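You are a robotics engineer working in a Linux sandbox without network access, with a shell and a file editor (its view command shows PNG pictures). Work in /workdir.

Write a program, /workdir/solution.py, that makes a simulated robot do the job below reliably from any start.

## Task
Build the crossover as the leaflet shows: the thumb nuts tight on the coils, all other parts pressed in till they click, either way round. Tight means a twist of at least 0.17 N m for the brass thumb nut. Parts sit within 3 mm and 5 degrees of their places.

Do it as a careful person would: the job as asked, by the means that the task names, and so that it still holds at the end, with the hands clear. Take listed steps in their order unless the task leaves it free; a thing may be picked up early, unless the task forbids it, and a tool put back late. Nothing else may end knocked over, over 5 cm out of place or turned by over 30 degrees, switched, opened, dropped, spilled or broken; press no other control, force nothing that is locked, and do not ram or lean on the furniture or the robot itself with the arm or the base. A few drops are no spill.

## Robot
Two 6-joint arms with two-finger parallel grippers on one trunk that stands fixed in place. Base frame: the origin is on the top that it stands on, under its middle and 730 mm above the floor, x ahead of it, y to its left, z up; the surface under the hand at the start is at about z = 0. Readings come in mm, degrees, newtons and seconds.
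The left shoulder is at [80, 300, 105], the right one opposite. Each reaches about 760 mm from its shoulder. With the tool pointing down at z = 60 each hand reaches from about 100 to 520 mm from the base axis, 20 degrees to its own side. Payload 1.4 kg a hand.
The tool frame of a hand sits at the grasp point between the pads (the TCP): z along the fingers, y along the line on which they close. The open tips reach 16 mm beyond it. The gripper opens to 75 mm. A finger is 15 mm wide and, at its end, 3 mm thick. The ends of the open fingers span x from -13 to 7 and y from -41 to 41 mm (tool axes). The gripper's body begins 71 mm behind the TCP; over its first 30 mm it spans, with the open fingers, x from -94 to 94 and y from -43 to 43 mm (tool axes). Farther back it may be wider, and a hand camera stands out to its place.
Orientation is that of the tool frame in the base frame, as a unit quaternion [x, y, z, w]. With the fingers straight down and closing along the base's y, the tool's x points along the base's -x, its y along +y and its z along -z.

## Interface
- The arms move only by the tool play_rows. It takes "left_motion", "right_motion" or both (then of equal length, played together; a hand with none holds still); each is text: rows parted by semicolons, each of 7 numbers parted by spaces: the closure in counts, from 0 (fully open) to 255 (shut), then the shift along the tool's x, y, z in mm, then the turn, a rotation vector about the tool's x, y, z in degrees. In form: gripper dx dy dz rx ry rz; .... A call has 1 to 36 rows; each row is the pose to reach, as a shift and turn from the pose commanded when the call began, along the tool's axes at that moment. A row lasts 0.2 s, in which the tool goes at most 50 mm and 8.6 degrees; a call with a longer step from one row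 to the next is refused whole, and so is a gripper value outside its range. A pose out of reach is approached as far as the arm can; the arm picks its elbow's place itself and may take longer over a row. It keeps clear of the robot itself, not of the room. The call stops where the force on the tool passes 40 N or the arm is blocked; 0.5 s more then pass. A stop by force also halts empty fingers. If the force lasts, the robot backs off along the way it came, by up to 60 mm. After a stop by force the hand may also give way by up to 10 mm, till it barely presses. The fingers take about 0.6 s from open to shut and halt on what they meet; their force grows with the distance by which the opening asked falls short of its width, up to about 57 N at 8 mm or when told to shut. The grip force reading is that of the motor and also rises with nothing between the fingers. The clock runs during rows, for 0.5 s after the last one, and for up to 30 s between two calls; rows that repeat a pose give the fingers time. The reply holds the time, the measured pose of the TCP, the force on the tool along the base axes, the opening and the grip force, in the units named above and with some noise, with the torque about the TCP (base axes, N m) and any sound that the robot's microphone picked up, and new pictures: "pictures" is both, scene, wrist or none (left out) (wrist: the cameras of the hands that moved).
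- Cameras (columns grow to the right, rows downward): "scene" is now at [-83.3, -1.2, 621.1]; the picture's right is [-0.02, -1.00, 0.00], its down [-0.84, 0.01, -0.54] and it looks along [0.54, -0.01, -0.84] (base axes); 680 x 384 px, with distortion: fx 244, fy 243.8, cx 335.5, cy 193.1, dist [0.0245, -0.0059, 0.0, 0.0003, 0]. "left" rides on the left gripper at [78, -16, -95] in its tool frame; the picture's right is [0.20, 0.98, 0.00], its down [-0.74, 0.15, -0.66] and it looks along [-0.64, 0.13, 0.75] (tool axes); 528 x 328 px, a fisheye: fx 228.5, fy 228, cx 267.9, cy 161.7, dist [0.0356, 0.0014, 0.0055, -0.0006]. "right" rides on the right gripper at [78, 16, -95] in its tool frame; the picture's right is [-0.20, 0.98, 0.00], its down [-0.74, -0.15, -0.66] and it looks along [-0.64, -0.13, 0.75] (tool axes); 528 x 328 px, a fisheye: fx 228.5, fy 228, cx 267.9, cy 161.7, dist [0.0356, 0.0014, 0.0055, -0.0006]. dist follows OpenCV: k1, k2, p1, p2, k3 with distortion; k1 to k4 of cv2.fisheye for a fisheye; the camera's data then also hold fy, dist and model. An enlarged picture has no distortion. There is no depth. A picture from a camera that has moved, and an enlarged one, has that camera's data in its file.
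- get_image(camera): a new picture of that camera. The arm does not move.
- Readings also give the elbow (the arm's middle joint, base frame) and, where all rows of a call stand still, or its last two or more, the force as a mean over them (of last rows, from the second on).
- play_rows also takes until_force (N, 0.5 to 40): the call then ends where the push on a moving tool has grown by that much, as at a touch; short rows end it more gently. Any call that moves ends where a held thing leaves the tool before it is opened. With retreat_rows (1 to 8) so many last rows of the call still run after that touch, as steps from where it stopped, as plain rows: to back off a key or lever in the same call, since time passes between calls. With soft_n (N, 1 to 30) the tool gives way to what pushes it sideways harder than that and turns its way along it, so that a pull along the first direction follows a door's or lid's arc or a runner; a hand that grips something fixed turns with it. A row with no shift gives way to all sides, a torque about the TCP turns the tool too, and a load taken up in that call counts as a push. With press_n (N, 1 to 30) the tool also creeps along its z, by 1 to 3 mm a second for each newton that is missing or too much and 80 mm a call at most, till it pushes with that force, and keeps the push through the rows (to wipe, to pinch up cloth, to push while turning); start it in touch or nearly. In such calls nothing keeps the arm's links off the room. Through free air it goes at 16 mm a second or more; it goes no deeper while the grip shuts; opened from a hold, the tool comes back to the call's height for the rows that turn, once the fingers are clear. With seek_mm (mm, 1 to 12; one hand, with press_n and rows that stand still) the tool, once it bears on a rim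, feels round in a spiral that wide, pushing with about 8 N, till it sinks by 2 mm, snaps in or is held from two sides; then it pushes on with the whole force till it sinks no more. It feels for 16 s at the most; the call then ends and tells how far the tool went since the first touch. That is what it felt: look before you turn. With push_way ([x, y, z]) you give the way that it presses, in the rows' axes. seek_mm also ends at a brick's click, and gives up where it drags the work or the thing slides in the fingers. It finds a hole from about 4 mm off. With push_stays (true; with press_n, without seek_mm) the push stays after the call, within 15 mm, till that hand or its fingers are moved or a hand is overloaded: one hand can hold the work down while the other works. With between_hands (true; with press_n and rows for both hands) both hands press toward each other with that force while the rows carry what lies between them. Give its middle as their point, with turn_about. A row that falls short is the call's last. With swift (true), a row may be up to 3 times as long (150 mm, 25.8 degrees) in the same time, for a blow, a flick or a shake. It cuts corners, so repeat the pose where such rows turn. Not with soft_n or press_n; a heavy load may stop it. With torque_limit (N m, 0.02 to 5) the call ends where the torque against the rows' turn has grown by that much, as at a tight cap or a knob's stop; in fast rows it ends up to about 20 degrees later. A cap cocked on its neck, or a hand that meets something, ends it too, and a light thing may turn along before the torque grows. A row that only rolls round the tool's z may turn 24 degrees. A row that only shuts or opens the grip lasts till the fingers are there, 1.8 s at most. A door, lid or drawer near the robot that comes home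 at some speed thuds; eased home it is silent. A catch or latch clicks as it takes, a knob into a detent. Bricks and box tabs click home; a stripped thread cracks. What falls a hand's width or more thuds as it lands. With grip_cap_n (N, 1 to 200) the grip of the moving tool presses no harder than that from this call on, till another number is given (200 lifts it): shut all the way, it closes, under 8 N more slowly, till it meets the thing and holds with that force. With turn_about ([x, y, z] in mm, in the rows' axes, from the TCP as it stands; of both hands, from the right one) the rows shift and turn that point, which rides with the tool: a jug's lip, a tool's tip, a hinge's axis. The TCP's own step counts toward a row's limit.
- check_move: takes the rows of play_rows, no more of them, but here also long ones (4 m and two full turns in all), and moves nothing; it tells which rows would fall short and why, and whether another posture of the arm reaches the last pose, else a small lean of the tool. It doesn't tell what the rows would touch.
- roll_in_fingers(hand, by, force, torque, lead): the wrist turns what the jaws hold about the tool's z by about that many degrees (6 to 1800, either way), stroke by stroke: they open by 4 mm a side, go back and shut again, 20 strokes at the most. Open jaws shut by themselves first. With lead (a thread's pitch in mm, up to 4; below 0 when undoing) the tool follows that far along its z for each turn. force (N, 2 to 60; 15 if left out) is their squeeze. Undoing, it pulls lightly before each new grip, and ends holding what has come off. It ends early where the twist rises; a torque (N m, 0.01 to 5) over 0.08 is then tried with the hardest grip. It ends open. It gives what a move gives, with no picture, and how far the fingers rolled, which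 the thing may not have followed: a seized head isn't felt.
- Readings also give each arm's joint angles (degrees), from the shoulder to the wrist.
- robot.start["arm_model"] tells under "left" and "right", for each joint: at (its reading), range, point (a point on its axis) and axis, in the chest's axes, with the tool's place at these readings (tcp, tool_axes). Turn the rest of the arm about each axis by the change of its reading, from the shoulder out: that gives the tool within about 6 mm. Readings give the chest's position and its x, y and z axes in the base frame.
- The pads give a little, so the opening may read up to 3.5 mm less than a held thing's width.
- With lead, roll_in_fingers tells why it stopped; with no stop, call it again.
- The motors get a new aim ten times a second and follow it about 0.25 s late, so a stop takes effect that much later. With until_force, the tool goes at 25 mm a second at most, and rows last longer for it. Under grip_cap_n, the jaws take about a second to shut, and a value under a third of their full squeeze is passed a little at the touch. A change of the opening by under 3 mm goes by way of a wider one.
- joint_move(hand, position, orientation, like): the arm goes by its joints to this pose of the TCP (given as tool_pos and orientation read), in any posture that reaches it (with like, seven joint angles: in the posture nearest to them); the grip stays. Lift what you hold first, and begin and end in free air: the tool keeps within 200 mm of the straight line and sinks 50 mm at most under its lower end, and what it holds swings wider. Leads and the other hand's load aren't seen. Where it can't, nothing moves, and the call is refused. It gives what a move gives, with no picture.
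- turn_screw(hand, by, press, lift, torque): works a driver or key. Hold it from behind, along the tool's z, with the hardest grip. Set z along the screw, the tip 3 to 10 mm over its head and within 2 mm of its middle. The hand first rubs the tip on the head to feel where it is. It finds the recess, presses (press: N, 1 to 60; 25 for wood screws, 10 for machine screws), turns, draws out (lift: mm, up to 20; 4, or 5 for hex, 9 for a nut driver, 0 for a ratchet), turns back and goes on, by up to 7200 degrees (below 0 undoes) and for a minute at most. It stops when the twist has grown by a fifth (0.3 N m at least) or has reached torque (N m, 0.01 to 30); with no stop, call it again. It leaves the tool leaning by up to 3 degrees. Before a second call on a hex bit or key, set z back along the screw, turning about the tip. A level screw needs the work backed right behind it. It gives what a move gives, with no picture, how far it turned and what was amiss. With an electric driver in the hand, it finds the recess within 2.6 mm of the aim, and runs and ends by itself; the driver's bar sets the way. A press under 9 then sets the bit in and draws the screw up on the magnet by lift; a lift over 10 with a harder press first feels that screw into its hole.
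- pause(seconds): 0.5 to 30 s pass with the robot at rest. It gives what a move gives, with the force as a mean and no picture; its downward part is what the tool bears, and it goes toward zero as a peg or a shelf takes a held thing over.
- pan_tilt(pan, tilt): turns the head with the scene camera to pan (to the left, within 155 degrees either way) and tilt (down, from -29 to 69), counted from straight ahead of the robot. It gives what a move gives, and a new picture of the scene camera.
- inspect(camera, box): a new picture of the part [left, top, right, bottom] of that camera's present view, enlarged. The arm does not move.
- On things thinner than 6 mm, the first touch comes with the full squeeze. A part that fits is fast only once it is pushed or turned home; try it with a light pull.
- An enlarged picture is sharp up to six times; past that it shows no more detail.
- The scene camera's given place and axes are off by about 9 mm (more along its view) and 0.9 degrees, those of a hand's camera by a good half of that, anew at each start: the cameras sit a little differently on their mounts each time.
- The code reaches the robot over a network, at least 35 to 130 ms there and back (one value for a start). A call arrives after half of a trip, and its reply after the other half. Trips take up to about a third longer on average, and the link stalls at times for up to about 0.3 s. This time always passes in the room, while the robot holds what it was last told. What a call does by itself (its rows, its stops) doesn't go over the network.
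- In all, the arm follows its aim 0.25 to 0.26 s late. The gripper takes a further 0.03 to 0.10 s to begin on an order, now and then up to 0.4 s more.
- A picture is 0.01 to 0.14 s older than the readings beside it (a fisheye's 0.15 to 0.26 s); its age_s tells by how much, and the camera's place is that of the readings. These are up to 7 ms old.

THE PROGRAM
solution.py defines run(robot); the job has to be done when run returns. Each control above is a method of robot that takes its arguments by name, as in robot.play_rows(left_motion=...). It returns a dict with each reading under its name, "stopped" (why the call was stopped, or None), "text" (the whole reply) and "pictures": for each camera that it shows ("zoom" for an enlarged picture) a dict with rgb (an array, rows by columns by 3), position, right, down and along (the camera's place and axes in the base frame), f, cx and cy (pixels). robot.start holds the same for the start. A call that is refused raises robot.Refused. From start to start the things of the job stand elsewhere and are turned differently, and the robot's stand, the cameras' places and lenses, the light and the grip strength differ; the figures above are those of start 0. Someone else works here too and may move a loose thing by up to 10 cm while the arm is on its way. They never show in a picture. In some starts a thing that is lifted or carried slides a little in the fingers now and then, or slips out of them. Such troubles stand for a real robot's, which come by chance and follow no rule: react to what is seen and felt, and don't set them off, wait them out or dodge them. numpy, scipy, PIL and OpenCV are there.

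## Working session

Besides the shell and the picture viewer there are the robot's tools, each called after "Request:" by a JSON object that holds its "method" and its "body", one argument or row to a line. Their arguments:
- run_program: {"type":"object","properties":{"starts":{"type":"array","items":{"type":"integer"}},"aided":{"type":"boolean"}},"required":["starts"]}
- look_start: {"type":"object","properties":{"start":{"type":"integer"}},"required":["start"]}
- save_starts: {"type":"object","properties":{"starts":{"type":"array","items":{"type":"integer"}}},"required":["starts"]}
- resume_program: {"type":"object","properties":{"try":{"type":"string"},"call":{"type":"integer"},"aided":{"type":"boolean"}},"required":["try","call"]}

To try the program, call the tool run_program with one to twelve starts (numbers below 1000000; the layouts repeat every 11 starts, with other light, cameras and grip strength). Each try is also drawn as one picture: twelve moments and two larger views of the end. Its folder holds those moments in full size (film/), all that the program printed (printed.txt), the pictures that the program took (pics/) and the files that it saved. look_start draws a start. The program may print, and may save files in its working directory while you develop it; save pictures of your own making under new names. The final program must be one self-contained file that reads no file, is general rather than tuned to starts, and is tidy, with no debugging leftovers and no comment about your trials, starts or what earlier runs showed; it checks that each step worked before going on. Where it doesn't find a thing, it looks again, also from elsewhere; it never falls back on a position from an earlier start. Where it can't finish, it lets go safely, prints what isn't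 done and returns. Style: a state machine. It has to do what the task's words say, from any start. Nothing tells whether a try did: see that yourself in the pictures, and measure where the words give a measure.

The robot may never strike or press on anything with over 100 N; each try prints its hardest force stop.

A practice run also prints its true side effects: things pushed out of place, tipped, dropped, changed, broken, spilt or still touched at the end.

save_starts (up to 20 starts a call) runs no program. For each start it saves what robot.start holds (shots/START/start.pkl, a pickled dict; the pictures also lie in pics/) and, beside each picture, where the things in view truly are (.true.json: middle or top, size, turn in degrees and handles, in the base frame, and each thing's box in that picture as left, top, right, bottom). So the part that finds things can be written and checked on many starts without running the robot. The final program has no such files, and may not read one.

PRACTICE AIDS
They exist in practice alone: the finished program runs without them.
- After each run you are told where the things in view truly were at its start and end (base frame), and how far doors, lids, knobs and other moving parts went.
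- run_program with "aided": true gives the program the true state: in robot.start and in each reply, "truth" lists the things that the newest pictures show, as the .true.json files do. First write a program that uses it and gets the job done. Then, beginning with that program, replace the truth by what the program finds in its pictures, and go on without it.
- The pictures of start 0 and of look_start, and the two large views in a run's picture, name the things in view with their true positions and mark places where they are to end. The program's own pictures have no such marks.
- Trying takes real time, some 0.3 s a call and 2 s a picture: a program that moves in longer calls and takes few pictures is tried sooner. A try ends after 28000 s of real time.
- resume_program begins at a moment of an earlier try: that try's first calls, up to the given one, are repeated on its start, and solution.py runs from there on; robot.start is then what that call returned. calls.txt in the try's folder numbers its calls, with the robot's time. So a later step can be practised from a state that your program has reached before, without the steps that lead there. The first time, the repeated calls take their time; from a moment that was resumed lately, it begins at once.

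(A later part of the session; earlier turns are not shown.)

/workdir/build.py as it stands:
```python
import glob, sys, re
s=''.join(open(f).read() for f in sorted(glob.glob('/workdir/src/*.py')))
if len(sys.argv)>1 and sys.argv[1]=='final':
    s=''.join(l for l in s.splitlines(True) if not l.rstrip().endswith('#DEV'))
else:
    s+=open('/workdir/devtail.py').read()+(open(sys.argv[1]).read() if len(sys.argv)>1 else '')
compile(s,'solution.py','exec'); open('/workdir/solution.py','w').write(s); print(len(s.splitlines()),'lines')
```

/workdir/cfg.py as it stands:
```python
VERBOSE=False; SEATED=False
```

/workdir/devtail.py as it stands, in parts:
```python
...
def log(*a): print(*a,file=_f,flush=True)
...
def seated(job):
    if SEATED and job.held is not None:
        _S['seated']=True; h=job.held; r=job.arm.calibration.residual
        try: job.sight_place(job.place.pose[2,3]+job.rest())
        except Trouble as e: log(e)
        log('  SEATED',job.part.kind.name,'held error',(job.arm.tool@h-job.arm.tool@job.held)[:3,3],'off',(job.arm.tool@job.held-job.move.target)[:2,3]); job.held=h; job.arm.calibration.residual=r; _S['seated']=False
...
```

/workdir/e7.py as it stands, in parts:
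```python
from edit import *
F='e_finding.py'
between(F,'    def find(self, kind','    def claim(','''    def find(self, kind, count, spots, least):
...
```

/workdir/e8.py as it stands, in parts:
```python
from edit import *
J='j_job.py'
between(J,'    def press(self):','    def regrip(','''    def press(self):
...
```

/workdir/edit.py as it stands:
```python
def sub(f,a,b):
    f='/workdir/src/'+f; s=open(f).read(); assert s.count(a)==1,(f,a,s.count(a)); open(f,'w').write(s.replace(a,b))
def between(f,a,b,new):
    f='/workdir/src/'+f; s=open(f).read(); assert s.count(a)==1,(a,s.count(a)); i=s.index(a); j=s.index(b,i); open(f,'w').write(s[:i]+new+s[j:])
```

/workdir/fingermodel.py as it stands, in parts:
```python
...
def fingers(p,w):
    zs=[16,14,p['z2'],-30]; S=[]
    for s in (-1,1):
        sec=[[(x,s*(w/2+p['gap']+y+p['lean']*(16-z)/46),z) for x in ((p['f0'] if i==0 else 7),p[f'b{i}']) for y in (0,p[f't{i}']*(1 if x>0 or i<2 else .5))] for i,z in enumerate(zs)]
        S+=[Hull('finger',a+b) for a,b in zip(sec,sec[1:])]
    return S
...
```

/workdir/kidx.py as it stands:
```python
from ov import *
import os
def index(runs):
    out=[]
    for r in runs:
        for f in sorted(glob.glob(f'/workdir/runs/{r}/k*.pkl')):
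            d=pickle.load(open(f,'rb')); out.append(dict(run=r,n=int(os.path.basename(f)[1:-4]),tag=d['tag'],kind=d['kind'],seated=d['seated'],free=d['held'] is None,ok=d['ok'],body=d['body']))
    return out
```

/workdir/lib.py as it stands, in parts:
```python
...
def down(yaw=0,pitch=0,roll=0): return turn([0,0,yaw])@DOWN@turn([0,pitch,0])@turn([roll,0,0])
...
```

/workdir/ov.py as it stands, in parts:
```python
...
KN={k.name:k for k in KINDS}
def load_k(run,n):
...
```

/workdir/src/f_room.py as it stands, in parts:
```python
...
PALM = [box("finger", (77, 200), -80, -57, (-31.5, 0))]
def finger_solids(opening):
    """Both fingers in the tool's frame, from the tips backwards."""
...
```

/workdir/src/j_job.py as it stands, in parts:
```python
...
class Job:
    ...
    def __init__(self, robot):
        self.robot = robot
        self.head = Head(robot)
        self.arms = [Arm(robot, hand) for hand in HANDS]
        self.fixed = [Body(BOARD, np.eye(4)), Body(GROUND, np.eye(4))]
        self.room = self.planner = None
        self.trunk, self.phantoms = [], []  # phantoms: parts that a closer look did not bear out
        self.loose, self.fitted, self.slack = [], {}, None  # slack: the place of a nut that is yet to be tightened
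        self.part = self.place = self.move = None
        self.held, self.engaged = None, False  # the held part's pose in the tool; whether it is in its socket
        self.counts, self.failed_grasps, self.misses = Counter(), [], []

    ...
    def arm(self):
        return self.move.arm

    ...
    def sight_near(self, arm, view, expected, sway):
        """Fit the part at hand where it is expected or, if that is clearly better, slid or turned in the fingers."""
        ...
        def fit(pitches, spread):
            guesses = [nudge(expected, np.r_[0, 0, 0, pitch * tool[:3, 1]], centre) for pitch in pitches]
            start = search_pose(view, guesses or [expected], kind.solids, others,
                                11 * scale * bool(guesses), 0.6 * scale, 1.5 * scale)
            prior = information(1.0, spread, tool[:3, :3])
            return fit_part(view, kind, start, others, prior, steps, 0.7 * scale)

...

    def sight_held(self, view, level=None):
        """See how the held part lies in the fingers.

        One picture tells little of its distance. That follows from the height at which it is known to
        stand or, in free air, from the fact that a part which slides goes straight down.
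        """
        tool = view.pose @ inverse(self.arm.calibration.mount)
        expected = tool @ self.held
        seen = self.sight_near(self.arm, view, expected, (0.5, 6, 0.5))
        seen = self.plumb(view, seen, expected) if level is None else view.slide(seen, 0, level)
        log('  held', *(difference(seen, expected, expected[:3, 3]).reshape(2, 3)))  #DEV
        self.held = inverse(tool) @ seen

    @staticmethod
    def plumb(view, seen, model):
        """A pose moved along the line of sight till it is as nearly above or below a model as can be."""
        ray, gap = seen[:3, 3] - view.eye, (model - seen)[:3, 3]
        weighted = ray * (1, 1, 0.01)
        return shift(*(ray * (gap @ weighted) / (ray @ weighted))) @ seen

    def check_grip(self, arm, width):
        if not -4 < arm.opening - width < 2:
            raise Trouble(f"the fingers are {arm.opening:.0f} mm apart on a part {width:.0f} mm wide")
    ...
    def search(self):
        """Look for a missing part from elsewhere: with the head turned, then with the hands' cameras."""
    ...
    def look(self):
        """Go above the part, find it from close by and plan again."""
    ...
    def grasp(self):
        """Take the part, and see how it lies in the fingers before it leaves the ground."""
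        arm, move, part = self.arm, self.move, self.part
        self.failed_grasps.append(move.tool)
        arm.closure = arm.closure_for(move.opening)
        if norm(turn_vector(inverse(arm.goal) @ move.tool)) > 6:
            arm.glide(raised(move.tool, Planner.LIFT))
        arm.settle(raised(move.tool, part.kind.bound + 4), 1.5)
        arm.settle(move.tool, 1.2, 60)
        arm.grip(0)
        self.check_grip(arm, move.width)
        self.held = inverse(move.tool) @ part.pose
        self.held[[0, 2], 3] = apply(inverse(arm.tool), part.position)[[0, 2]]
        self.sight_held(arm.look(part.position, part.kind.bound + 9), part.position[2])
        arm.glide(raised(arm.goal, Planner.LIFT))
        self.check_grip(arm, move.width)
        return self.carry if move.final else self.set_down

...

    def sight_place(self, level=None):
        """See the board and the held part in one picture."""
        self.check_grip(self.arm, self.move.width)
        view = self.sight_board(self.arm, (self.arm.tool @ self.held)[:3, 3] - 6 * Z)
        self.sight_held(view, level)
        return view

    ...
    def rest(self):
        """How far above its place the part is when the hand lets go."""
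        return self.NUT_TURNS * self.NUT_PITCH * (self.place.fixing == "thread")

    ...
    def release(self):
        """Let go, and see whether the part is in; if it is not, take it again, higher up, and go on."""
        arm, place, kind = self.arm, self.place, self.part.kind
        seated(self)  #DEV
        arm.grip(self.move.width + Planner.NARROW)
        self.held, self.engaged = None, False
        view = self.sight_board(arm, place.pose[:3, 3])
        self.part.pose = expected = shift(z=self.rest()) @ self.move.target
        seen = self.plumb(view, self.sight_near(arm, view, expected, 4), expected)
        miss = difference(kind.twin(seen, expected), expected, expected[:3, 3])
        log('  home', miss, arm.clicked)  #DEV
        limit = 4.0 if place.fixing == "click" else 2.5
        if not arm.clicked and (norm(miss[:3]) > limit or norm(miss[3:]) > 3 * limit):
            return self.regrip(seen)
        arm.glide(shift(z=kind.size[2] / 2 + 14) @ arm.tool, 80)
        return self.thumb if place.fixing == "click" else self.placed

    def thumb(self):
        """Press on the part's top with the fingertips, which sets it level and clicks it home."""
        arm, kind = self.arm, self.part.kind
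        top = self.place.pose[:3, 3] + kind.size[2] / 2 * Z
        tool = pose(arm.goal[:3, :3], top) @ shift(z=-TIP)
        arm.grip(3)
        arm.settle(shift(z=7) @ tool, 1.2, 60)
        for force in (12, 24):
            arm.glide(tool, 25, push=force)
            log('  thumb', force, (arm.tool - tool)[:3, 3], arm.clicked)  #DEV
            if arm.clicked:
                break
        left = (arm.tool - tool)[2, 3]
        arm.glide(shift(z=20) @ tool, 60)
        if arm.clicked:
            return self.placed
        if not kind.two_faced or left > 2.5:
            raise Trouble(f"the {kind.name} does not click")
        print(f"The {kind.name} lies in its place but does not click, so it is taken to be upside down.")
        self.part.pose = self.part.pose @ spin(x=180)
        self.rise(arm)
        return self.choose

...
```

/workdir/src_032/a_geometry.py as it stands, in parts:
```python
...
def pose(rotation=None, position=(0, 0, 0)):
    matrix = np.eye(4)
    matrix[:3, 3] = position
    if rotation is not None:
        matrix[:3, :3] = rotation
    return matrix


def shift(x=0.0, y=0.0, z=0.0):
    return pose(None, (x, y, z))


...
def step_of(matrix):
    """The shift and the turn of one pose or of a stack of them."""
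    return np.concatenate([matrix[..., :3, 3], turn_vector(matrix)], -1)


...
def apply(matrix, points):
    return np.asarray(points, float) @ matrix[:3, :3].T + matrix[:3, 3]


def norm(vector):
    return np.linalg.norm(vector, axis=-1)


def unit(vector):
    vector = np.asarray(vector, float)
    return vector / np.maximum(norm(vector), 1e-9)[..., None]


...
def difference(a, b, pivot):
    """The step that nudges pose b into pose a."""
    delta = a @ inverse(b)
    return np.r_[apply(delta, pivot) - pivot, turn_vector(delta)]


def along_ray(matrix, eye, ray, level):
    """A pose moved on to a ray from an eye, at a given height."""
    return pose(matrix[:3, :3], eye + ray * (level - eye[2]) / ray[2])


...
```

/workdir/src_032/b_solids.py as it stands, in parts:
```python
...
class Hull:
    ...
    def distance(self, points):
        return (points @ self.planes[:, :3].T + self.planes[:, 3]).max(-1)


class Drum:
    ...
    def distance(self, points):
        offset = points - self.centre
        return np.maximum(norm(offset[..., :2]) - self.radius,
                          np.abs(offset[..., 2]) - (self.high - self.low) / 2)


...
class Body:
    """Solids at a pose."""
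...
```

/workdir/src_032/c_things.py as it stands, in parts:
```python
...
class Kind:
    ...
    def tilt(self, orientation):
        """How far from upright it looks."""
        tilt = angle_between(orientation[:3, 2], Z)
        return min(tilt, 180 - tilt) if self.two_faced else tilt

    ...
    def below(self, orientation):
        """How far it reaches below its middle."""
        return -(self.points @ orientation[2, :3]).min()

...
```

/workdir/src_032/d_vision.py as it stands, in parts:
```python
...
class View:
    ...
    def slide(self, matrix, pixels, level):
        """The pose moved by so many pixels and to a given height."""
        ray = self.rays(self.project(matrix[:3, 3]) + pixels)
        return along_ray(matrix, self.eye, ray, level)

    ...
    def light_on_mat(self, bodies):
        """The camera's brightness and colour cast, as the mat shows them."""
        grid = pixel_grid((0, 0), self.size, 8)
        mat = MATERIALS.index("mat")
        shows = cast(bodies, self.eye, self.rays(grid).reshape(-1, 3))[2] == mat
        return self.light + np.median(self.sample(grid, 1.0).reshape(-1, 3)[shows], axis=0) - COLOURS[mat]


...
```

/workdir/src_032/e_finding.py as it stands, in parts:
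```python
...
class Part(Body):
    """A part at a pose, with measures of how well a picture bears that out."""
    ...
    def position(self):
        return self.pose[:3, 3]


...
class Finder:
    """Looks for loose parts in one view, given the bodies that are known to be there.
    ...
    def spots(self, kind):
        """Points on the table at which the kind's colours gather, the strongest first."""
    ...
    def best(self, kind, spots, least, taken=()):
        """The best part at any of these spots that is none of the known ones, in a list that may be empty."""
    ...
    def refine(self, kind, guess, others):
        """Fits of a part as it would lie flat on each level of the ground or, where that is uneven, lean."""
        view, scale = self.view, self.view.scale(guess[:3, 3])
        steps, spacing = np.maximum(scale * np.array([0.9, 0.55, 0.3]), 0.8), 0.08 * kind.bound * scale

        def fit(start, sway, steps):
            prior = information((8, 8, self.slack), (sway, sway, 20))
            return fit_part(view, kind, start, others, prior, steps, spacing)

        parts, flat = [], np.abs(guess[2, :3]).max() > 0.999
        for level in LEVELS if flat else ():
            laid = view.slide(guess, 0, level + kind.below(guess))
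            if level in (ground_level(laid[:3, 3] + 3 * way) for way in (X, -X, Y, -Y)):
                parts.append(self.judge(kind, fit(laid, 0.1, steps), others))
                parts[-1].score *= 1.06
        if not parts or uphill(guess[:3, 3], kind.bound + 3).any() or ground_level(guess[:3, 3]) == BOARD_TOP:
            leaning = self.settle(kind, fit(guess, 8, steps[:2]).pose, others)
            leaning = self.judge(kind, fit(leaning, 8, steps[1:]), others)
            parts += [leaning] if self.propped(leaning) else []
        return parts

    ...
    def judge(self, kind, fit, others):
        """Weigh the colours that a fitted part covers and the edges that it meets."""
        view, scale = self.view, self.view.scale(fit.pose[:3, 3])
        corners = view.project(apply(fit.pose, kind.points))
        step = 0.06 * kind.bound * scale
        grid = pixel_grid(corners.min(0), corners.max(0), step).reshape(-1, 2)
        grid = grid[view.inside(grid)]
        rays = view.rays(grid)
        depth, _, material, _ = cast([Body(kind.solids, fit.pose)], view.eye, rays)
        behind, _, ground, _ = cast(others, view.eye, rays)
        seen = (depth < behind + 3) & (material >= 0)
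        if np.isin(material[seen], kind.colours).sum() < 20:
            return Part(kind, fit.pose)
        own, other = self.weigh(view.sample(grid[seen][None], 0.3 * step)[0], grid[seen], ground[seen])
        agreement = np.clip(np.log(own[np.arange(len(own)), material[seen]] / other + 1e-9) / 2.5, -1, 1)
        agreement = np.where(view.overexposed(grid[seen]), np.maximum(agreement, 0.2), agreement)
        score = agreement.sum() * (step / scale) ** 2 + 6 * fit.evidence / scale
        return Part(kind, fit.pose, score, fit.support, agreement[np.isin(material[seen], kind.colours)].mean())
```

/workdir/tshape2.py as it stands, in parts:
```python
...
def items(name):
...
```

View /workdir/v/m.png

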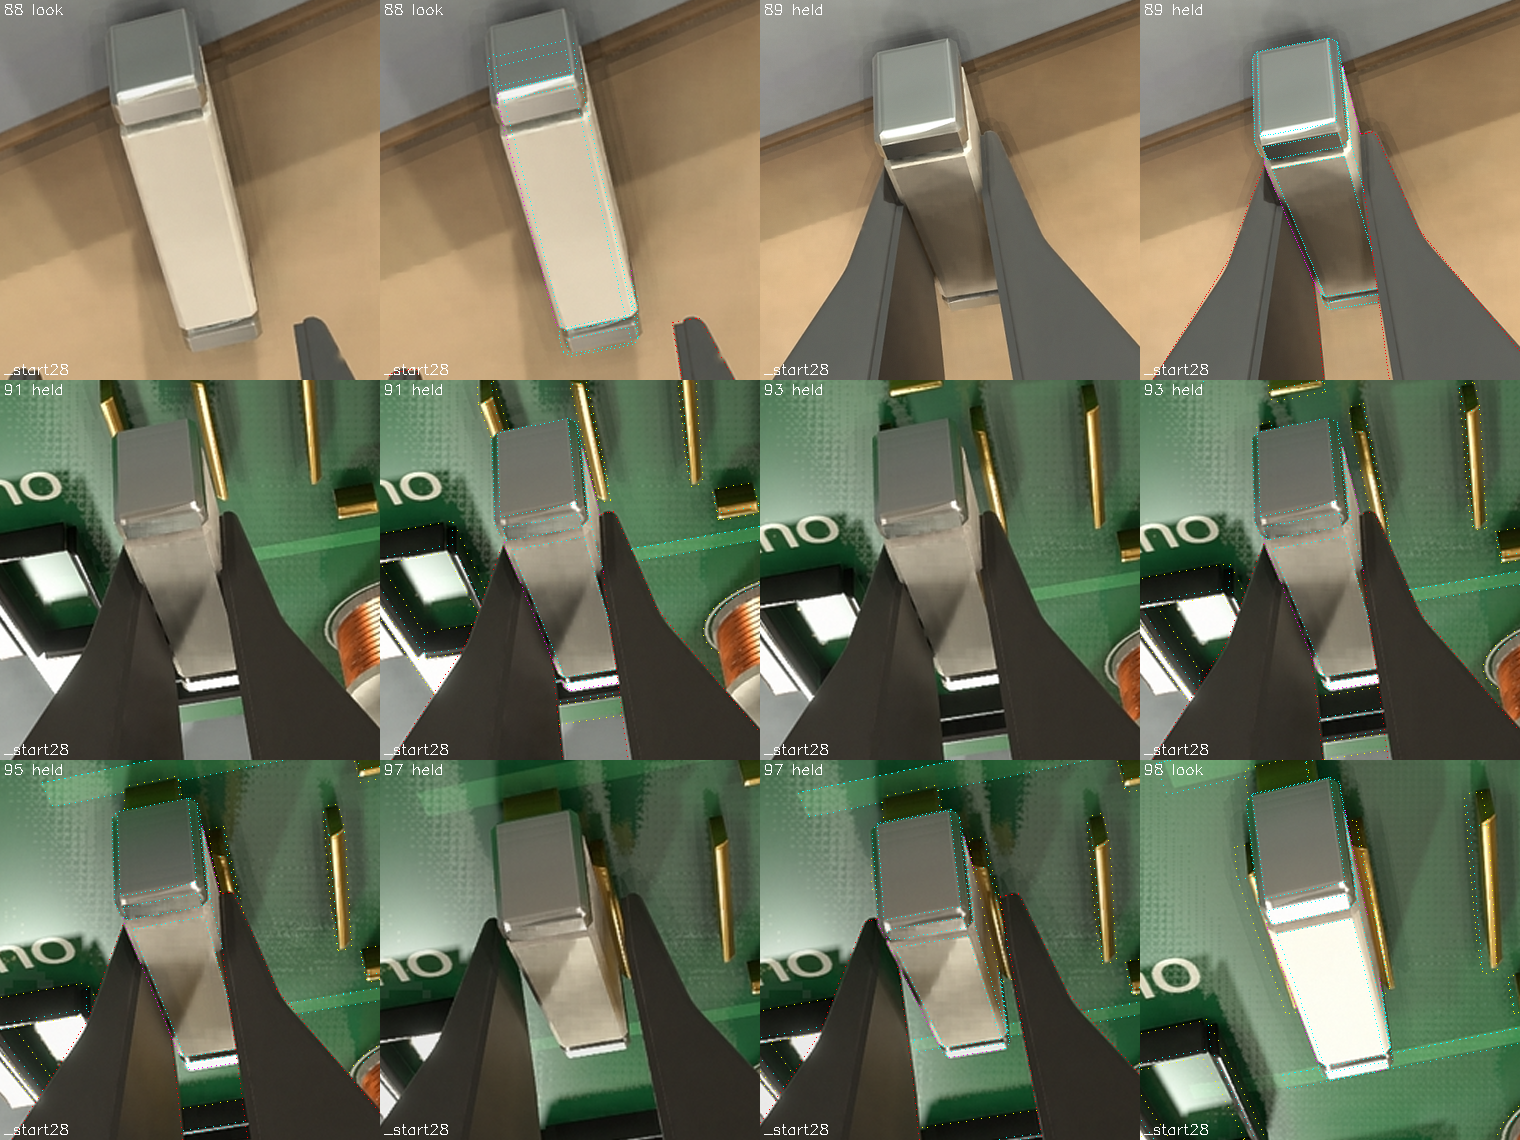

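```bash
cd /workdir && cat > t.py <<'E'
import re,glob,numpy as np,collections
S=collections.defaultdict(list)
for f in sorted(glob.glob('runs/03[0-9]*/log.txt')+glob.glob('runs/025*/log.txt')):
    kind=state=None; cur=None
    for l in open(f):
        if l.startswith('['): state=l[1:l.index(']')]
        if state=='look' and l.startswith('  plan'): kind=l.split('[')[0][7:].strip()
        if state=='grasp' and l.startswith('[grasp'): cur=dict(run=f[5:-8],m=[],miss=0,g=None); S[kind].append(cur)
        m=re.search(r'moved \[(.*?)\]',l)
        if m and cur is not None:
            v=np.array(m.group(1).split(),float)@np.array([-0.57,0.1,0.82])
            if state=='grasp': cur['g']=v
            if state=='align': cur['m'].append(v)
        if 'MISS' in l: cur['miss']+=1
for k,L in S.items():
    print(k,' '.join(f"{c['g']:.1f}/{np.mean(c['m']):.1f}{'*'*c['miss']}" for c in L if c['m'] and c['g'] is not None))
E
python t.py; cat tlook.py; sed -n '/^def fit_pose/,$p' src/d_vision.py
```

```text
large coil 2.1/4.0 0.6/0.3 0.6/-0.8 0.7/0.4 -0.2/-1.6 0.1/0.4 0.6/-0.2 1.1/0.0 0.2/0.8
medium coil 0.4/0.4 1.8/-0.0 0.1/-0.3** -1.6/-1.6 0.9/1.0 0.7/0.4 1.8/2.4** -0.1/-0.4
small coil 0.3/-0.1** -0.3/-1.3 0.9/-0.5 0.3/-0.9 0.4/-0.7 0.1/-0.4 0.9/-0.0 -0.1/-0.9
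thumb nut 0.4/-0.1 0.8/-1.2 0.0/-0.7 1.4/1.6 0.8/1.3 2.4/2.9 -0.5/0.1 0.0/-0.7 -0.4/6.0** 0.7/-1.2 -1.6/-2.9** 2.4/1.3** -0.3/-2.5 -0.5/-0.8 1.2/-0.9** 0.7/0.1 0.4/0.7 0.4/0.7 0.5/-0.1 -0.2/-0.5 -0.4/-0.8 1.2/0.4 1.1/-1.4 1.0/-2.4*
resistor -4.3/0.2* 0.6/0.3 0.0/-0.2* 3.1/0.4 0.7/0.5 1.2/1.9 2.5/0.6 1.3/1.3 0.5/0.5 2.6/1.9 2.7/2.3* 0.1/-0.6 0.0/-0.2 0.4/-0.4 1.6/-0.0 -8.1/-6.6 0.6/-0.0 2.1/1.4 1.9/0.7 0.2/-0.2 -0.2/-0.5 -0.0/-0.6 -0.3/-0.5 1.6/-1.1
terminal block 0.3/-1.3 1.6/0.2 1.4/-0.1 0.1/-1.8 0.1/-1.3 0.6/-1.2 0.3/-2.4 0.4/-2.1* -0.1/-1.3
fuse 2.9/-1.4** -0.8/-1.6 0.3/1.4 -0.8/-0.7 0.1/0.9* -0.6/-2.6 -0.8/-2.9
black capacitor 2.6/3.3 2.5/2.3 1.8/2.2 1.7/0.4
red capacitor 0.7/2.2* 1.3/1.4 1.0/-1.7 2.1/1.4
blue capacitor 1.4/-4.1 1.7/-0.7 1.1/-0.1 1.4/-4.2
yellow capacitor 2.4/-1.9 1.5/-0.8 2.5/1.1 3.2/-1.1
from kidx import *
import multiprocessing as mp
RUNS=[r for r in sorted(os.listdir('runs')) if r[:3] in sys.argv[1:]]
def one(i):
    d=load_k(i['run'],i['n']); v=d['view']; k=KN[i['kind']]; b=i['body']; pt=b[:3,3]
    v.light=LIGHT[i['run'],d['arm'][0]]
    sc=[*d['fixed'],*[Part(KN[n],p) for n,p in d['parts']],Body(finger_solids(d['arm'][2])+PALM,d['tool'])]
    t=time.time(); F=Finder(v,sc,pt,1.5); sp=F.spots(k); f=F.best(k,[pt+(3,-2,1),*sp[norm((sp-pt)[:,:2])<k.bound+26][:2]],0.3)
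    if not f: return f"{i['run']} {i['n']} {k.name} NONE"
    p=f[0]; e=norm(pt-p.position); dt=abs(k.tilt(b)-k.tilt(p.pose))
    if e>2 or dt>3 or p.quality<1.0: return f"{i['run']} {i['n']} {k.name[:8]} {p.position.round(1)} old {(pt-p.position).round(1)} tilt {k.tilt(b):.0f}/{k.tilt(p.pose):.0f} q {p.support:.2f}/{p.colour:.2f} {time.time()-t:.1f}s"
I=index(RUNS); LIGHT={}
for r in RUNS:
    L={}
    for i in [i for i in I if i['run']==r and i['tag']=='board' and i['kind'] is None][:14]:
        d=load_k(r,i['n']); L.setdefault(d['arm'][0],[]).append(d['view'].light_on_mat([*d['fixed'],*d['P'],Body(finger_solids(d['arm'][2])+PALM,d['tool'])]))
    for h in L: LIGHT[r,h]=np.median(L[h],0)
C=[i for i in I if i['tag']=='look' and i['body'] is not None and i['kind']]
print(len(C))
with mp.Pool(2) as P:
    for o in P.imap(one,C):
        if o: print(o,flush=True)
def fit_pose(view, body, others, prior, steps, spacing=5.0, expected=None):
    """Move the body until its edges lie on those of the picture.

    prior weighs the departure from the expected pose, by default the first one.
    steps are the pixel sizes of the search, from coarse to fine.
    """
    now = body.pose
    expected = now if expected is None else expected
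    result = Fit(now, 0.0, 0.0)
    for step in steps:
        edges = visible_edges(view, Body(body.solids, now), others, spacing)
        if len(edges.points) < 12:
            return Fit(now, 0.0, 0.0)
        offsets, strength = edge_profiles(view, edges, step)
        peak = (strength[:, 1:-1] >= strength[:, :-2]) & (strength[:, 1:-1] > strength[:, 2:])
        curve = np.minimum(strength[:, :-2] - 2 * strength[:, 1:-1] + strength[:, 2:], -1e-6)
        places = offsets[1:-1] + step * np.clip((strength[:, :-2] - strength[:, 2:]) / (2 * curve), -0.5, 0.5)
        merit = peak * np.minimum(strength[:, 1:-1], 0.6) ** 2
        for spread in step * np.array([5, 4, 3, 2.2, 1.6, 1.2]):
            points, pivot = apply(now, edges.points), now[:3, 3]
            pixels = view.project(points)
            gaps = places - ((pixels - edges.pixels) * edges.normals).sum(1)[:, None]
            share = merit * np.exp(-0.5 * (gaps / spread) ** 2)
            share /= share.sum(1, keepdims=True) + 0.006
            trust = share.sum(1)
            local = apply(inverse(view.pose), points)
            gradient = np.c_[edges.normals, -(edges.normals * local[:, :2]).sum(1) / local[:, 2]]
            gradient = (gradient * view.f / local[:, 2:]) @ view.pose[:3, :3].T
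            jacobian = np.c_[gradient, np.radians(np.cross(points - pivot, gradient))]
            scale = min(1.0, 60 / len(points)) / (0.5 * spread) ** 2
            weight = scale * (jacobian.T * trust) @ jacobian
            pull = scale * jacobian.T @ (share * gaps).sum(1) + prior @ difference(expected, now, pivot)
            now = nudge(now, np.linalg.solve(weight + prior, pull), pivot)
        counts = np.where(edges.sure, 1, 0.1 + 0.4 * trust)
        result = Fit(now, trust @ counts / max(counts.sum(), 10), (trust - 0.5) @ np.where(edges.sure, 1, 0.6) * spacing)
    return result


def fit_part(view, kind, start, others, prior, steps, spacing):
    """Fit a part; a round one is kept from spinning, which would not show."""
    if kind.round:
        prior = prior + information(np.inf, (np.inf, np.inf, 0.01), start[:3, :3])
    return fit_pose(view, Body(kind.solids, start), others, prior, steps, spacing)


def search_pose(view, guesses, solids, others, reach, step, spacing=9.0):
    """Of some guessed poses, each shifted by up to so many pixels, the one that meets most edges."""
    best, found = -np.inf, guesses[0]
    for guess in guesses:
        edges = visible_edges(view, Body(solids, guess), others, spacing)
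        if len(edges.points) >= 12:
            pixels, merit = best_shift(view, edges, reach, step)
            if merit > best:
                anchor = apply(guess, edges.points.mean(0))
                moved = view.eye + view.rays(view.project(anchor) + pixels) * norm(anchor - view.eye)
                best, found = merit, shift(*(moved - anchor)) @ guess
    return found
```

```bash
cd /workdir && cat > tdl.py <<'E'
from kidx import *
run,n=sys.argv[1],int(sys.argv[2])
d=load_k(run,n); v=d['view']; k=KN[d['kind']]; pt=np.array([float(a) for a in sys.argv[3:6]]) if len(sys.argv)>3 else d['B'].pose[:3,3]
L=[]
for i in [i for i in index([run]) if i['tag']=='board' and i['kind'] is None][:14]:
    e=load_k(run,i['n'])
    if e['arm'][0]==d['arm'][0]: L.append(e['view'].light_on_mat([*e['fixed'],*e['P'],Body(finger_solids(e['arm'][2])+PALM,e['tool'])]))
v.light=np.median(L,0)
sc=[*d['fixed'],*[Part(KN[n],p) for n,p in d['parts']],Body(finger_solids(d['arm'][2])+PALM,d['tool'])]
F=Finder(v,sc,pt,1.5); r=F.refine; ims=[]
def refine(kind,guess,others):
    out=r(kind,guess,others); print('guess',step_of(guess).round(),round(kind.tilt(guess)))
    for p in out: print('   ',step_of(p.pose).round(),'tilt',round(kind.tilt(p.pose)),round(p.score),round(p.support,2),round(p.colour,2))
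    return out
F.refine=refine
sp=F.spots(k); f=F.best(k,[pt,*sp[norm((sp-pt)[:,:2])<k.bound+26][:2]],0.3)
print([(step_of(p.pose).round(),k.tilt(p.pose)) for p in f])
E
OMP_NUM_THREADS=1 python tdl.py 032_start28 88 -177 -80 -5
```

```text
guess [-180.  -78.  -14.    0.    0.    0.] 0
    [-183.  -78.  -16.    0.   -0.  -10.] tilt 0 833 0.82 0.97
    [-178.  -81.   -3.    2.  -18.  -11.] tilt 18 787 0.87 0.97
guess [-178.  -78.   -5.  -33.   -6.  157.] 24
    [-178.  -81.   -4.  -27.   -4.  167.] tilt 18 797 0.87 0.98
guess [-183.  -77.  -16.   90.    0.    0.] 90
    [-186.  -78.  -21.   90.   -6.   -6.] tilt 90 516 0.59 0.62
    [-190.  -74.  -26.  108.  -21.   -3.] tilt 70 563 0.9 0.62
guess [-181.  -80.   -9.  -17.   -3.  159.] 12
    [-179.  -81.   -4.  -26.   -4.  167.] tilt 18 798 0.87 0.98
guess [-164.  -88.   13. -116.   21.  116.] 90
    [-167.  -86.   -0. -123.    8.  123.] tilt 90 156 0.59 -0.35
    [-168.  -85.   -5. -123.    8.  124.] tilt 90 243 0.61 -0.19
    [-172.  -81.    0. -105.   -2.  129.] tilt 77 443 0.83 1.0
guess [-181.  -79.  -14.    0.    0.    0.] 0
    [-183.  -78.  -16.    0.   -0.  -11.] tilt 0 828 0.81 0.97
    [-178.  -81.   -4.    3.  -18.  -11.] tilt 18 775 0.87 0.98
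guess [-179.  -79.   -5.  -33.   -6.  157.] 24
    [-179.  -80.   -4.  -27.   -6.  167.] tilt 19 762 0.86 0.99
guess [-179.  -80.   -9.  -17.   -3.  159.] 12
    [-178.  -81.   -4.  -27.   -5.  167.] tilt 18 783 0.87 0.99
guess [-182.  -79.  -16.   21.  116.  116.] 90
    [-186.  -77.  -21.   10.  122.  122.] tilt 90 460 0.54 0.61
guess [-164.  -88.   13.    0.   90.    0.] 90
    [-166.  -86.    1.    7.   90.   -7.] tilt 90 140 0.58 -0.39
    [-168.  -85.   -5.    6.   90.   -6.] tilt 90 208 0.59 -0.26
    [-166.  -84.    3.   12.   89.   -1.] tilt 89 340 0.75 -0.15
[(array([-183.,  -78.,  -16.,    0.,   -0.,  -10.]), 0.15098688240235866)]
```

```bash
cd /workdir && grep -n -B12 -A22 "TROUBLE the fingers" runs/032_start28/log.txt | grep -v -e travel -e register | sed 's/  */ /g' | cut -c1-170; grep -E "home|thumb [0-9]|entered|pressed" runs/032_start28/log.txt | sed 's/  */ /g' | tail -22
```

```text
146- near ['0.93/129', '0.93/129', '0.94/130'] moved [-0.16 -1.06 0.27] turned [ 0.27 -1.04 0.08] #33
147- home [-0.78 0.66 -0.95 -0.05 0.12 -0. ] False
148-[placed] t=168 real=335 call=84
149-[done] t=168 real=335 call=84
150-[choose] t=168 real=335 call=84
151- plan small coil [130. 133. -0. 0. -0. 0.] left 38 53.0 [ 129. 132. 11. 8. 5. -120.] cost 0.8 True [ 40. -60. 11. 0. 0. 0.]
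152-[look] t=168 real=335 call=84
154- size cue small coil [-0.02 -0.09 -0.23]
155- seen 0.98 0.94 [-1.28 -1.42 0.03] tilt 0.1
156- plan small coil [129. 132. -0. -0. 0. -0.] left 38 53.0 [ 128. 130. 11. 8. 4. -120.] cost 1.0 True [ 40. -60. 11. 0. 0. 0.]
157-[grasp] t=170 real=341 call=86
158:TROUBLE the fingers are 0 mm apart on a part 38 mm wide
159-[recover] t=175 real=346 call=89
160-[survey] t=180 real=350 call=92
162- overview 0.8 [ 1.51 0.23 -2.28 -0.37 0.65 0.04]
163- found 13 of 13 [('yellow capacitor', [87.0, -320.0, 11.0]), ('blue capacitor', [213.0, -329.0, -2.0]), ('small coil', [106.0, 226.0, -0.0]), ('red capacitor', [2.0, 
164-[calibrate] t=186 real=390 call=101
165-[choose] t=186 real=390 call=101
166- plan small coil [106. 226. -0. 0. -0. -0.] left 38 53.0 [105. 228. 11. -7. 5. 105.] cost 0.9 True [ 40. -60. 11. 0. 0. 0.]
167-[look] t=186 real=390 call=101
169- size cue small coil [-0.1 0.17 -0.46]
170- seen 0.97 0.93 [-0.62 -0.75 -0.08] tilt 0.1
171- plan small coil [105. 226. -0. 0. 0. 0.] left 38 53.0 [105. 227. 11. -7. 5. 105.] cost 0.8 True [ 40. -60. 11. 0. 0. 0.]
172-[grasp] t=211 real=410 call=103
173- near ['0.78/56', '0.78/56', '0.75/57'] moved [-0.08 -0.23 0.06] turned [-0.29 -0.88 -0.04] #37
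174- held [0.23 0.09 0. ] [ 0.03 -0.02 -0. ]
175-[carry] t=219 real=423 call=108
176- facing 0.1795603627998479
178-[align] t=222 real=427 call=109
180- near ['0.87/93', '0.87/93', '0.86/92'] moved [ 0.19 -0.17 -0.29] turned [-0.49 -0.49 -0.06] #39
 home [-0.03 -0.18 -0.09 0.64 7.73 -0.39] False
 thumb 12 [-1.17 0.04 3.94] False
 thumb 24 [-3.48 -1.79 0.33] False
 entered -6.5 aim [0. 0.] offset [0.47 0.6 ] False
 pressed -1.6 offset [0.22 0.54] False
 home [-0.13 0.48 -0.64 0. 0.03 0. ] False
 thumb 12 [ 2.13 -0.45 -2.22] False
 thumb 24 [ 2.58 -0.24 -3.61] False
 entered -5.8 aim [0. 0.] offset [ 0.14 -0.39] True
 home [-0.44 -0.1 -0.13 -0.01 0.01 0.02] True
 thumb 12 [-0.1 -2.12 -1.91] True
 entered -5.9 aim [0. 0.] offset [-0.9 -0.75] False
 pressed -0.9 offset [-1.65 -1.77] False
 home [-0.65 0.08 -0.03 0.01 0.05 -0.02] False
 thumb 12 [-0.4 -1.62 0.41] False
 thumb 24 [-3.33 -7.11 -3.79] False
 entered -6.7 aim [0. 0.] offset [ 0.31 -0.57] True
 home [ 0. 0.02 -0.07 0. 0.01 -0.02] True
 thumb 12 [ 0.82 -0.23 -2.14] True
 entered -6.6 aim [0. 0.] offset [0.7 0.1] True
 home [ 0.03 -0.12 -0.05 0.02 0.02 -0.03] True
 thumb 12 [ 1.57 0.03 -1.31] True
```

```bash
cd /workdir && python - <<'E'
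from edit import *
F='e_finding.py'; J='j_job.py'
sub(F,'''                parts.append(self.judge(kind, fit(laid, 0.1, steps), others))
                parts[-1].score *= 1.06
''','''                part = self.judge(kind, fit(laid, 0.1, steps), others)
                outline = apply(part.pose, kind.points) * (1, 1, 0) + (level + 5) * Z
                part.score *= 1.06 if min(body.distance(outline).min() for body in others) > -3 else 0.95
                parts.append(part)
''')
sub(F,'''        view, scale = self.view, self.view.scale(fit.pose[:3, 3])
        corners''','''        view = self.view
        scale = view.scale(along_ray(fit.pose, view.eye, fit.pose[:3, 3] - view.eye, BOARD_TOP)[:3, 3])
        corners''')
between(J,'    def sight_held(self, view, level=None):','    @staticmethod\n    def plumb','''    def sight_held(self, view, foot=None):
        """See how the held part lies in the fingers.

        Its size in the picture tells its distance only roughly. That follows better from the height of
        its foot on the ground or, in free air, from the fact that a part which slides goes straight down.
        """
        tool = view.pose @ inverse(self.arm.calibration.mount)
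        expected = tool @ self.held
        seen = self.sight_near(self.arm, view, expected, (0.5, 6, 0.5))
        ray, gap = unit(seen[:3, 3] - view.eye), (seen - expected)[:3, 3]
        if foot is not None:
            seen = view.slide(seen, 0, foot + self.part.kind.below(seen))
        elif abs(gap @ ray) > 5 and norm(np.cross(gap, ray)) < 2 and not self.misses:
            seen = shift(*(-0.2 * ray * (gap @ ray))) @ seen
            log('  SIZE')  #DEV
        else:
            seen = self.plumb(view, seen, expected)
        log('  held', *(difference(seen, expected, expected[:3, 3]).reshape(2, 3)))  #DEV
        self.held = inverse(tool) @ seen

''')
sub(J,'''        self.sight_held(arm.look(part.position, part.kind.bound + 9), part.position[2])''','''        self.sight_held(arm.look(part.position, part.kind.bound + 9), part.position[2] - part.kind.below(part.pose))''')
sub(J,'''    def sight_place(self, level=None):''','''    def sight_place(self):''')
sub(J,'''        self.sight_held(view, level)''','''        self.sight_held(view)''')
sub(J,'''        self.failed_grasps.append(move.tool)
''','''        self.failed_grasps.append(move.tool)
        self.misses = []
''')
sub(J,'''        log('  home', miss, arm.clicked)  #DEV
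''','''        log('  home', miss, arm.clicked)  #DEV
        self.level = norm(miss[3:]) < 3.5
''')
sub(J,'for force in (12, 24):','for force in (12, 19):')
sub(J,'''        if not kind.two_faced or left > 2.5:''','''        if not (kind.two_faced and self.level and left < 2.5):''')
sub(J,'''        self.held, self.engaged = None, False  # the held part's pose in the tool; whether it is in its socket
''','''        self.held = None  # the held part's pose in the tool
        self.engaged = self.level = False  # whether that part is in its socket, and whether it lay level there
''')
sub('../devtail.py',"job.sight_place(job.place.pose[2,3]+job.rest())","job.sight_place()")
E
grep -n "def distance" -A10 src/b_solids.py | head -50; export OMP_NUM_THREADS=1; python tdl.py 032_start28 88 -177 -80 -5 | tail -1; python tlook.py 024 025 031 032
```

```text
34:    def distance(self, points):
35-        return (points @ self.planes[:, :3].T + self.planes[:, 3]).max(-1)
36-
37-
38-class Drum:
39-    """An upright cylinder, a tube if it has a bore."""
40-
41-    def __init__(self, material, radius, low, high, at=(0, 0), bore=0.0):
42-        self.material, self.radius, self.bore = material, radius, bore
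43-        self.low, self.high = low, high
44-        self.centre = np.r_[at, (low + high) / 2]
--
81:    def distance(self, points):
82-        offset = points - self.centre
83-        return np.maximum(norm(offset[..., :2]) - self.radius,
84-                          np.abs(offset[..., 2]) - (self.high - self.low) / 2)
85-
86-
87-def box(material, size, low, high, at=(0, 0), bevel=0.0):
88-    signs = np.array(list(itertools.product((-1, 1), repeat=3)))
89-    corners = signs[:, None] * (np.r_[size, high - low] / 2 - bevel * (1 - np.eye(3)))
90-    return Hull(material, np.unique(corners.reshape(-1, 3), axis=0) + np.r_[at, (low + high) / 2])
91-
--
106:    def distance(self, points):
107-        local = apply(inverse(self.pose), points)
108-        return np.min([solid.distance(local) for solid in self.solids], axis=0)
109-
110-
111-def cast(bodies, eye, rays):
112-    """What each ray meets first: depth, body number, material number and normal."""
113-    depth = np.full(len(rays), np.inf)
114-    owner, material = np.full((2, len(rays)), -1)
115-    normal = np.zeros((len(rays), 3))
116-    for number, body in enumerate(bodies):
[(array([-178.,  -81.,   -4.,  -27.,   -4.,  167.]), 18.306266234948374)]
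201
024_start0 58 terminal [  38.  -314.5   -1.8] old [ 1.  -0.2 -1.8] tilt 0/0 q 0.88/0.98 1.9s
024_start0 76 fuse [-162.3 -296.     1.2] old [-0.4 -0.4 -1.6] tilt 6/0 q 0.86/1.00 2.9s
024_start0 77 fuse [-161.9 -294.2    1.9] old [0.7 1.1 2.2] tilt 38/0 q 0.81/0.99 2.7s
024_start0 82 fuse [  62.3 -238.7   -0.2] old [-0.9  3.7 -5.9] tilt 3/0 q 0.81/0.98 1.8s
024_start3 16 resistor [  15.4 -266.9   -3.2] old [-3.6  2.6  4.7] tilt 3/0 q 0.91/0.94 1.0s
024_start3 40 fuse [  49.3 -216.5   -0.6] old [ 3.6 -0.8 -5.7] tilt 1/0 q 0.82/0.99 1.7s
024_start3 71 fuse [  61.3 -231.3    0.3] old [ 0.5  3.4 -4.9] tilt 2/0 q 0.80/0.98 1.7s
024_start3 76 fuse [  59.9 -225.1   -0.4] old [ 3.7 -0.7 -5.3] tilt 1/0 q 0.80/0.96 1.7s
024_start3 107 fuse [  63.  -228.9   -0.3] old [ 0.5  3.1 -4.5] tilt 2/0 q 0.81/0.98 1.7s
024_start3 115 fuse [-126.7 -211.8   -0.4] old [-0.7 -2.  -8.1] tilt 1/0 q 0.84/0.98 1.6s
024_start3 146 fuse [  59.7 -229.     0.2] old [-0.4 -0.7 -4.2] tilt 1/0 q 0.83/0.98 1.7s
024_start3 177 fuse [  61.2 -229.3   -0.4] old [-1.2  4.  -5.9] tilt 2/0 q 0.82/0.99 1.6s
024_start3 208 fuse [  62.1 -230.8    0.1] old [ 3.4 -0.9 -5.2] tilt 2/0 q 0.81/0.99 2.0s
024_start3 239 fuse [  61.7 -231.8    0.3] old [ 0.6  3.7 -5.5] tilt 2/0 q 0.79/0.99 1.6s
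024_start5 16 resistor [  35.4 -216.6   -3.1] old [ 0.1 -1.5 -3.2] tilt 1/0 q 0.88/0.94 1.0s
024_start5 38 fuse [  89.  -297.5    0.2] old [ 3.7 -1.7 -5.4] tilt 1/0 q 0.87/0.99 1.7s
024_start5 58 black ca [-178.4 -184.7   -6.1] old [ 3.6 -2.   6.4] tilt 5/0 q 0.80/0.86 2.2s
024_start9 57 red capa [-194.2  -41.2  -10.5] old [1.  0.2 1.7] tilt 89/90 q 0.87/0.99 1.8s
024_start9 64 red capa [ -71.5 -178.6    5.9] old [-1.1 -0.4  1.7] tilt 2/0 q 0.80/0.94 2.8s
025_start10 16 large co [-143.9  302.4    4.4] old [-0.5  1.3 -1.5] tilt 0/0 q 0.95/0.95 2.5s
025_start10 42 medium c [ 61.8 231.    1.3] old [-0.4  1.2 -1.6] tilt 0/0 q 0.96/0.94 0.6s
025_start10 162 fuse [-203.8 -169.4  -10.5] old [0.5 0.1 1.8] tilt 10/0 q 0.85/1.00 1.3s
025_start6 29 medium c [ 94.1 331.4   1.8] old [-0.7  1.2 -1.6] tilt 0/0 q 0.95/0.94 1.1s
025_start6 75 thumb nu [-42.9 319.7  -2.7] old [-1.4  0.8  3.8] tilt 0/0 q 0.79/0.89 1.1s
025_start7 23 large co [ 91.8 270.7   4. ] old [ 0.9  1.9 -1.5] tilt 0/0 q 0.88/0.94 1.0s
025_start7 105 thumb nu [208.4 260.  -12.3] old [-1.5 -1.   1.1] tilt 180/180 q 0.80/0.68 1.0s
025_start7 136 thumb nu [  7.8 -48.2  14.3] old [-0.2  0.2  0.2] tilt 95/94 q 0.69/0.19 3.2s
025_start8 29 medium c [ -1.1 294.6   1.3] old [ 1.4 -0.3 -1.6] tilt 0/0 q 0.96/0.94 0.7s
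025_start8 63 thumb nu [-175.6  -26.7  -11.8] old [ 1.8  0.6 -3. ] tilt 0/0 q 0.73/0.97 2.1s
025_start8 81 thumb nu [ 80.6 357.   -4.6] old [-1.1  0.3  4.3] tilt 0/0 q 0.85/0.90 2.4s
031_start23 16 fuse [ 160.3 -329.5   -0.2] old [ 1.2  0.7 -1.8] tilt 0/0 q 0.76/1.00 2.7s
032_start28 88 resistor [-178.3  -80.6   -3.7] old [ -4.3   2.2 -12.3] tilt 0/18 q 0.87/0.99 2.5s
032_start28 130 resistor [ 190.4 -236.3  -14.9] old [-6.5  1.7  8.7] tilt 0/0 q 0.85/0.83 3.1s
```

```bash
cd /workdir && export OMP_NUM_THREADS=1 && timeout 570 python tdet2.py 2>&1 | tail -30 | cut -c1-200; python build.py cfg.py
```

```text
start139/1 16s n=15 tried 25 minq 0.92 false large c@116,71:0.36/0.29
start139/2 22s n=15 tried 31 minq 0.90 false black c@-228,-378:0.46/0.95 black c@-228,-378:0.46/0.95
start140/1 17s n=15 tried 16 minq 1.16 false large c@5,293:0.26/0.30
start140/2 19s n=15 tried 16 minq 1.13 false large c@6,293:0.29/0.27
start142/1 16s n=15 tried 16 minq 1.16 false large c@135,282:0.42/0.25
start142/2 17s n=15 tried 15 minq 1.14 false 
      resistor [-170. -118.   -5.] e 2 tilt 25/9 dy -1 0.86/0.99
start146/1 13s n=15 tried 18 minq 1.04 false large c@-147,304:0.39/0.31 medium @99,268:0.26/0.12
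start146/2 16s n=15 tried 17 minq 0.98 false large c@-146,305:0.41/0.28
start147/1 13s n=15 tried 16 minq 1.22 false medium @-148,255:0.36/0.12
start147/2 14s n=15 tried 17 minq 1.22 false medium @-147,255:0.39/0.14 large c@-146,257:0.32/-0.23
start155/1 18s n=15 tried 17 minq 1.03 false medium @-192,66:0.34/0.14 large c@-181,71:0.20/-0.18
start155/2 17s n=15 tried 20 minq 0.99 false large c@-189,77:0.27/-0.28 medium @-184,63:0.45/0.09
_start10/1 15s n=15 tried 16 minq 1.17 false large c@133,282:0.25/0.29
5_start6/1 13s n=15 tried 15 minq 1.11 false 
5_start7/1 15s n=15 tried 16 minq 1.12 false large c@118,60:0.37/0.32
      fuse [-183. -259.  -18.] e 13 tilt 90/90 dy 0 0.71/0.85
5_start8/1 18s n=14 tried 20 minq 1.14 false large c@1,301:0.26/0.24 resisto@-252,283:0.42/0.65
    MISSED fuse [ 192. -330.  -18.] rank 0 d 21 0.47/0.32 e 1
mos/11 15s n=15 tried 17 minq 1.21 false large c@-146,159:0.39/0.31 medium @-157,244:0.40/0.22
mos/12 13s n=15 tried 17 minq 1.07 false medium @-183,66:0.28/0.24
mos/13 16s n=15 tried 22 minq 1.03 false resisto@217,281:0.55/0.73 medium @206,280:0.43/0.82
mos/14 15s n=15 tried 17 minq 1.20 false large c@-146,304:0.39/0.32 medium @103,259:0.24/0.14
mos/15 13s n=15 tried 16 minq 1.13 false medium @-159,248:0.35/0.16
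mos/16 12s n=15 tried 17 minq 1.16 false large c@-143,3:0.36/0.32 resisto@-252,-436:0.76/0.93
mos/17 13s n=15 tried 17 minq 1.15 false resisto@-254,-428:0.56/0.89 resisto@-254,-428:0.56/0.89
mos/18 12s n=15 tried 18 minq 1.02 false large c@115,71:0.35/0.29 black c@-230,-382:0.51/0.95
mos/19 13s n=15 tried 16 minq 1.17 false large c@0,301:0.25/0.24
mos/20 11s n=15 tried 17 minq 1.23 false large c@136,220:0.40/0.59 large c@-144,197:0.31/-0.22
mos/21 11s n=15 tried 16 minq 1.18 false large c@136,276:0.26/0.33
2396 lines
```

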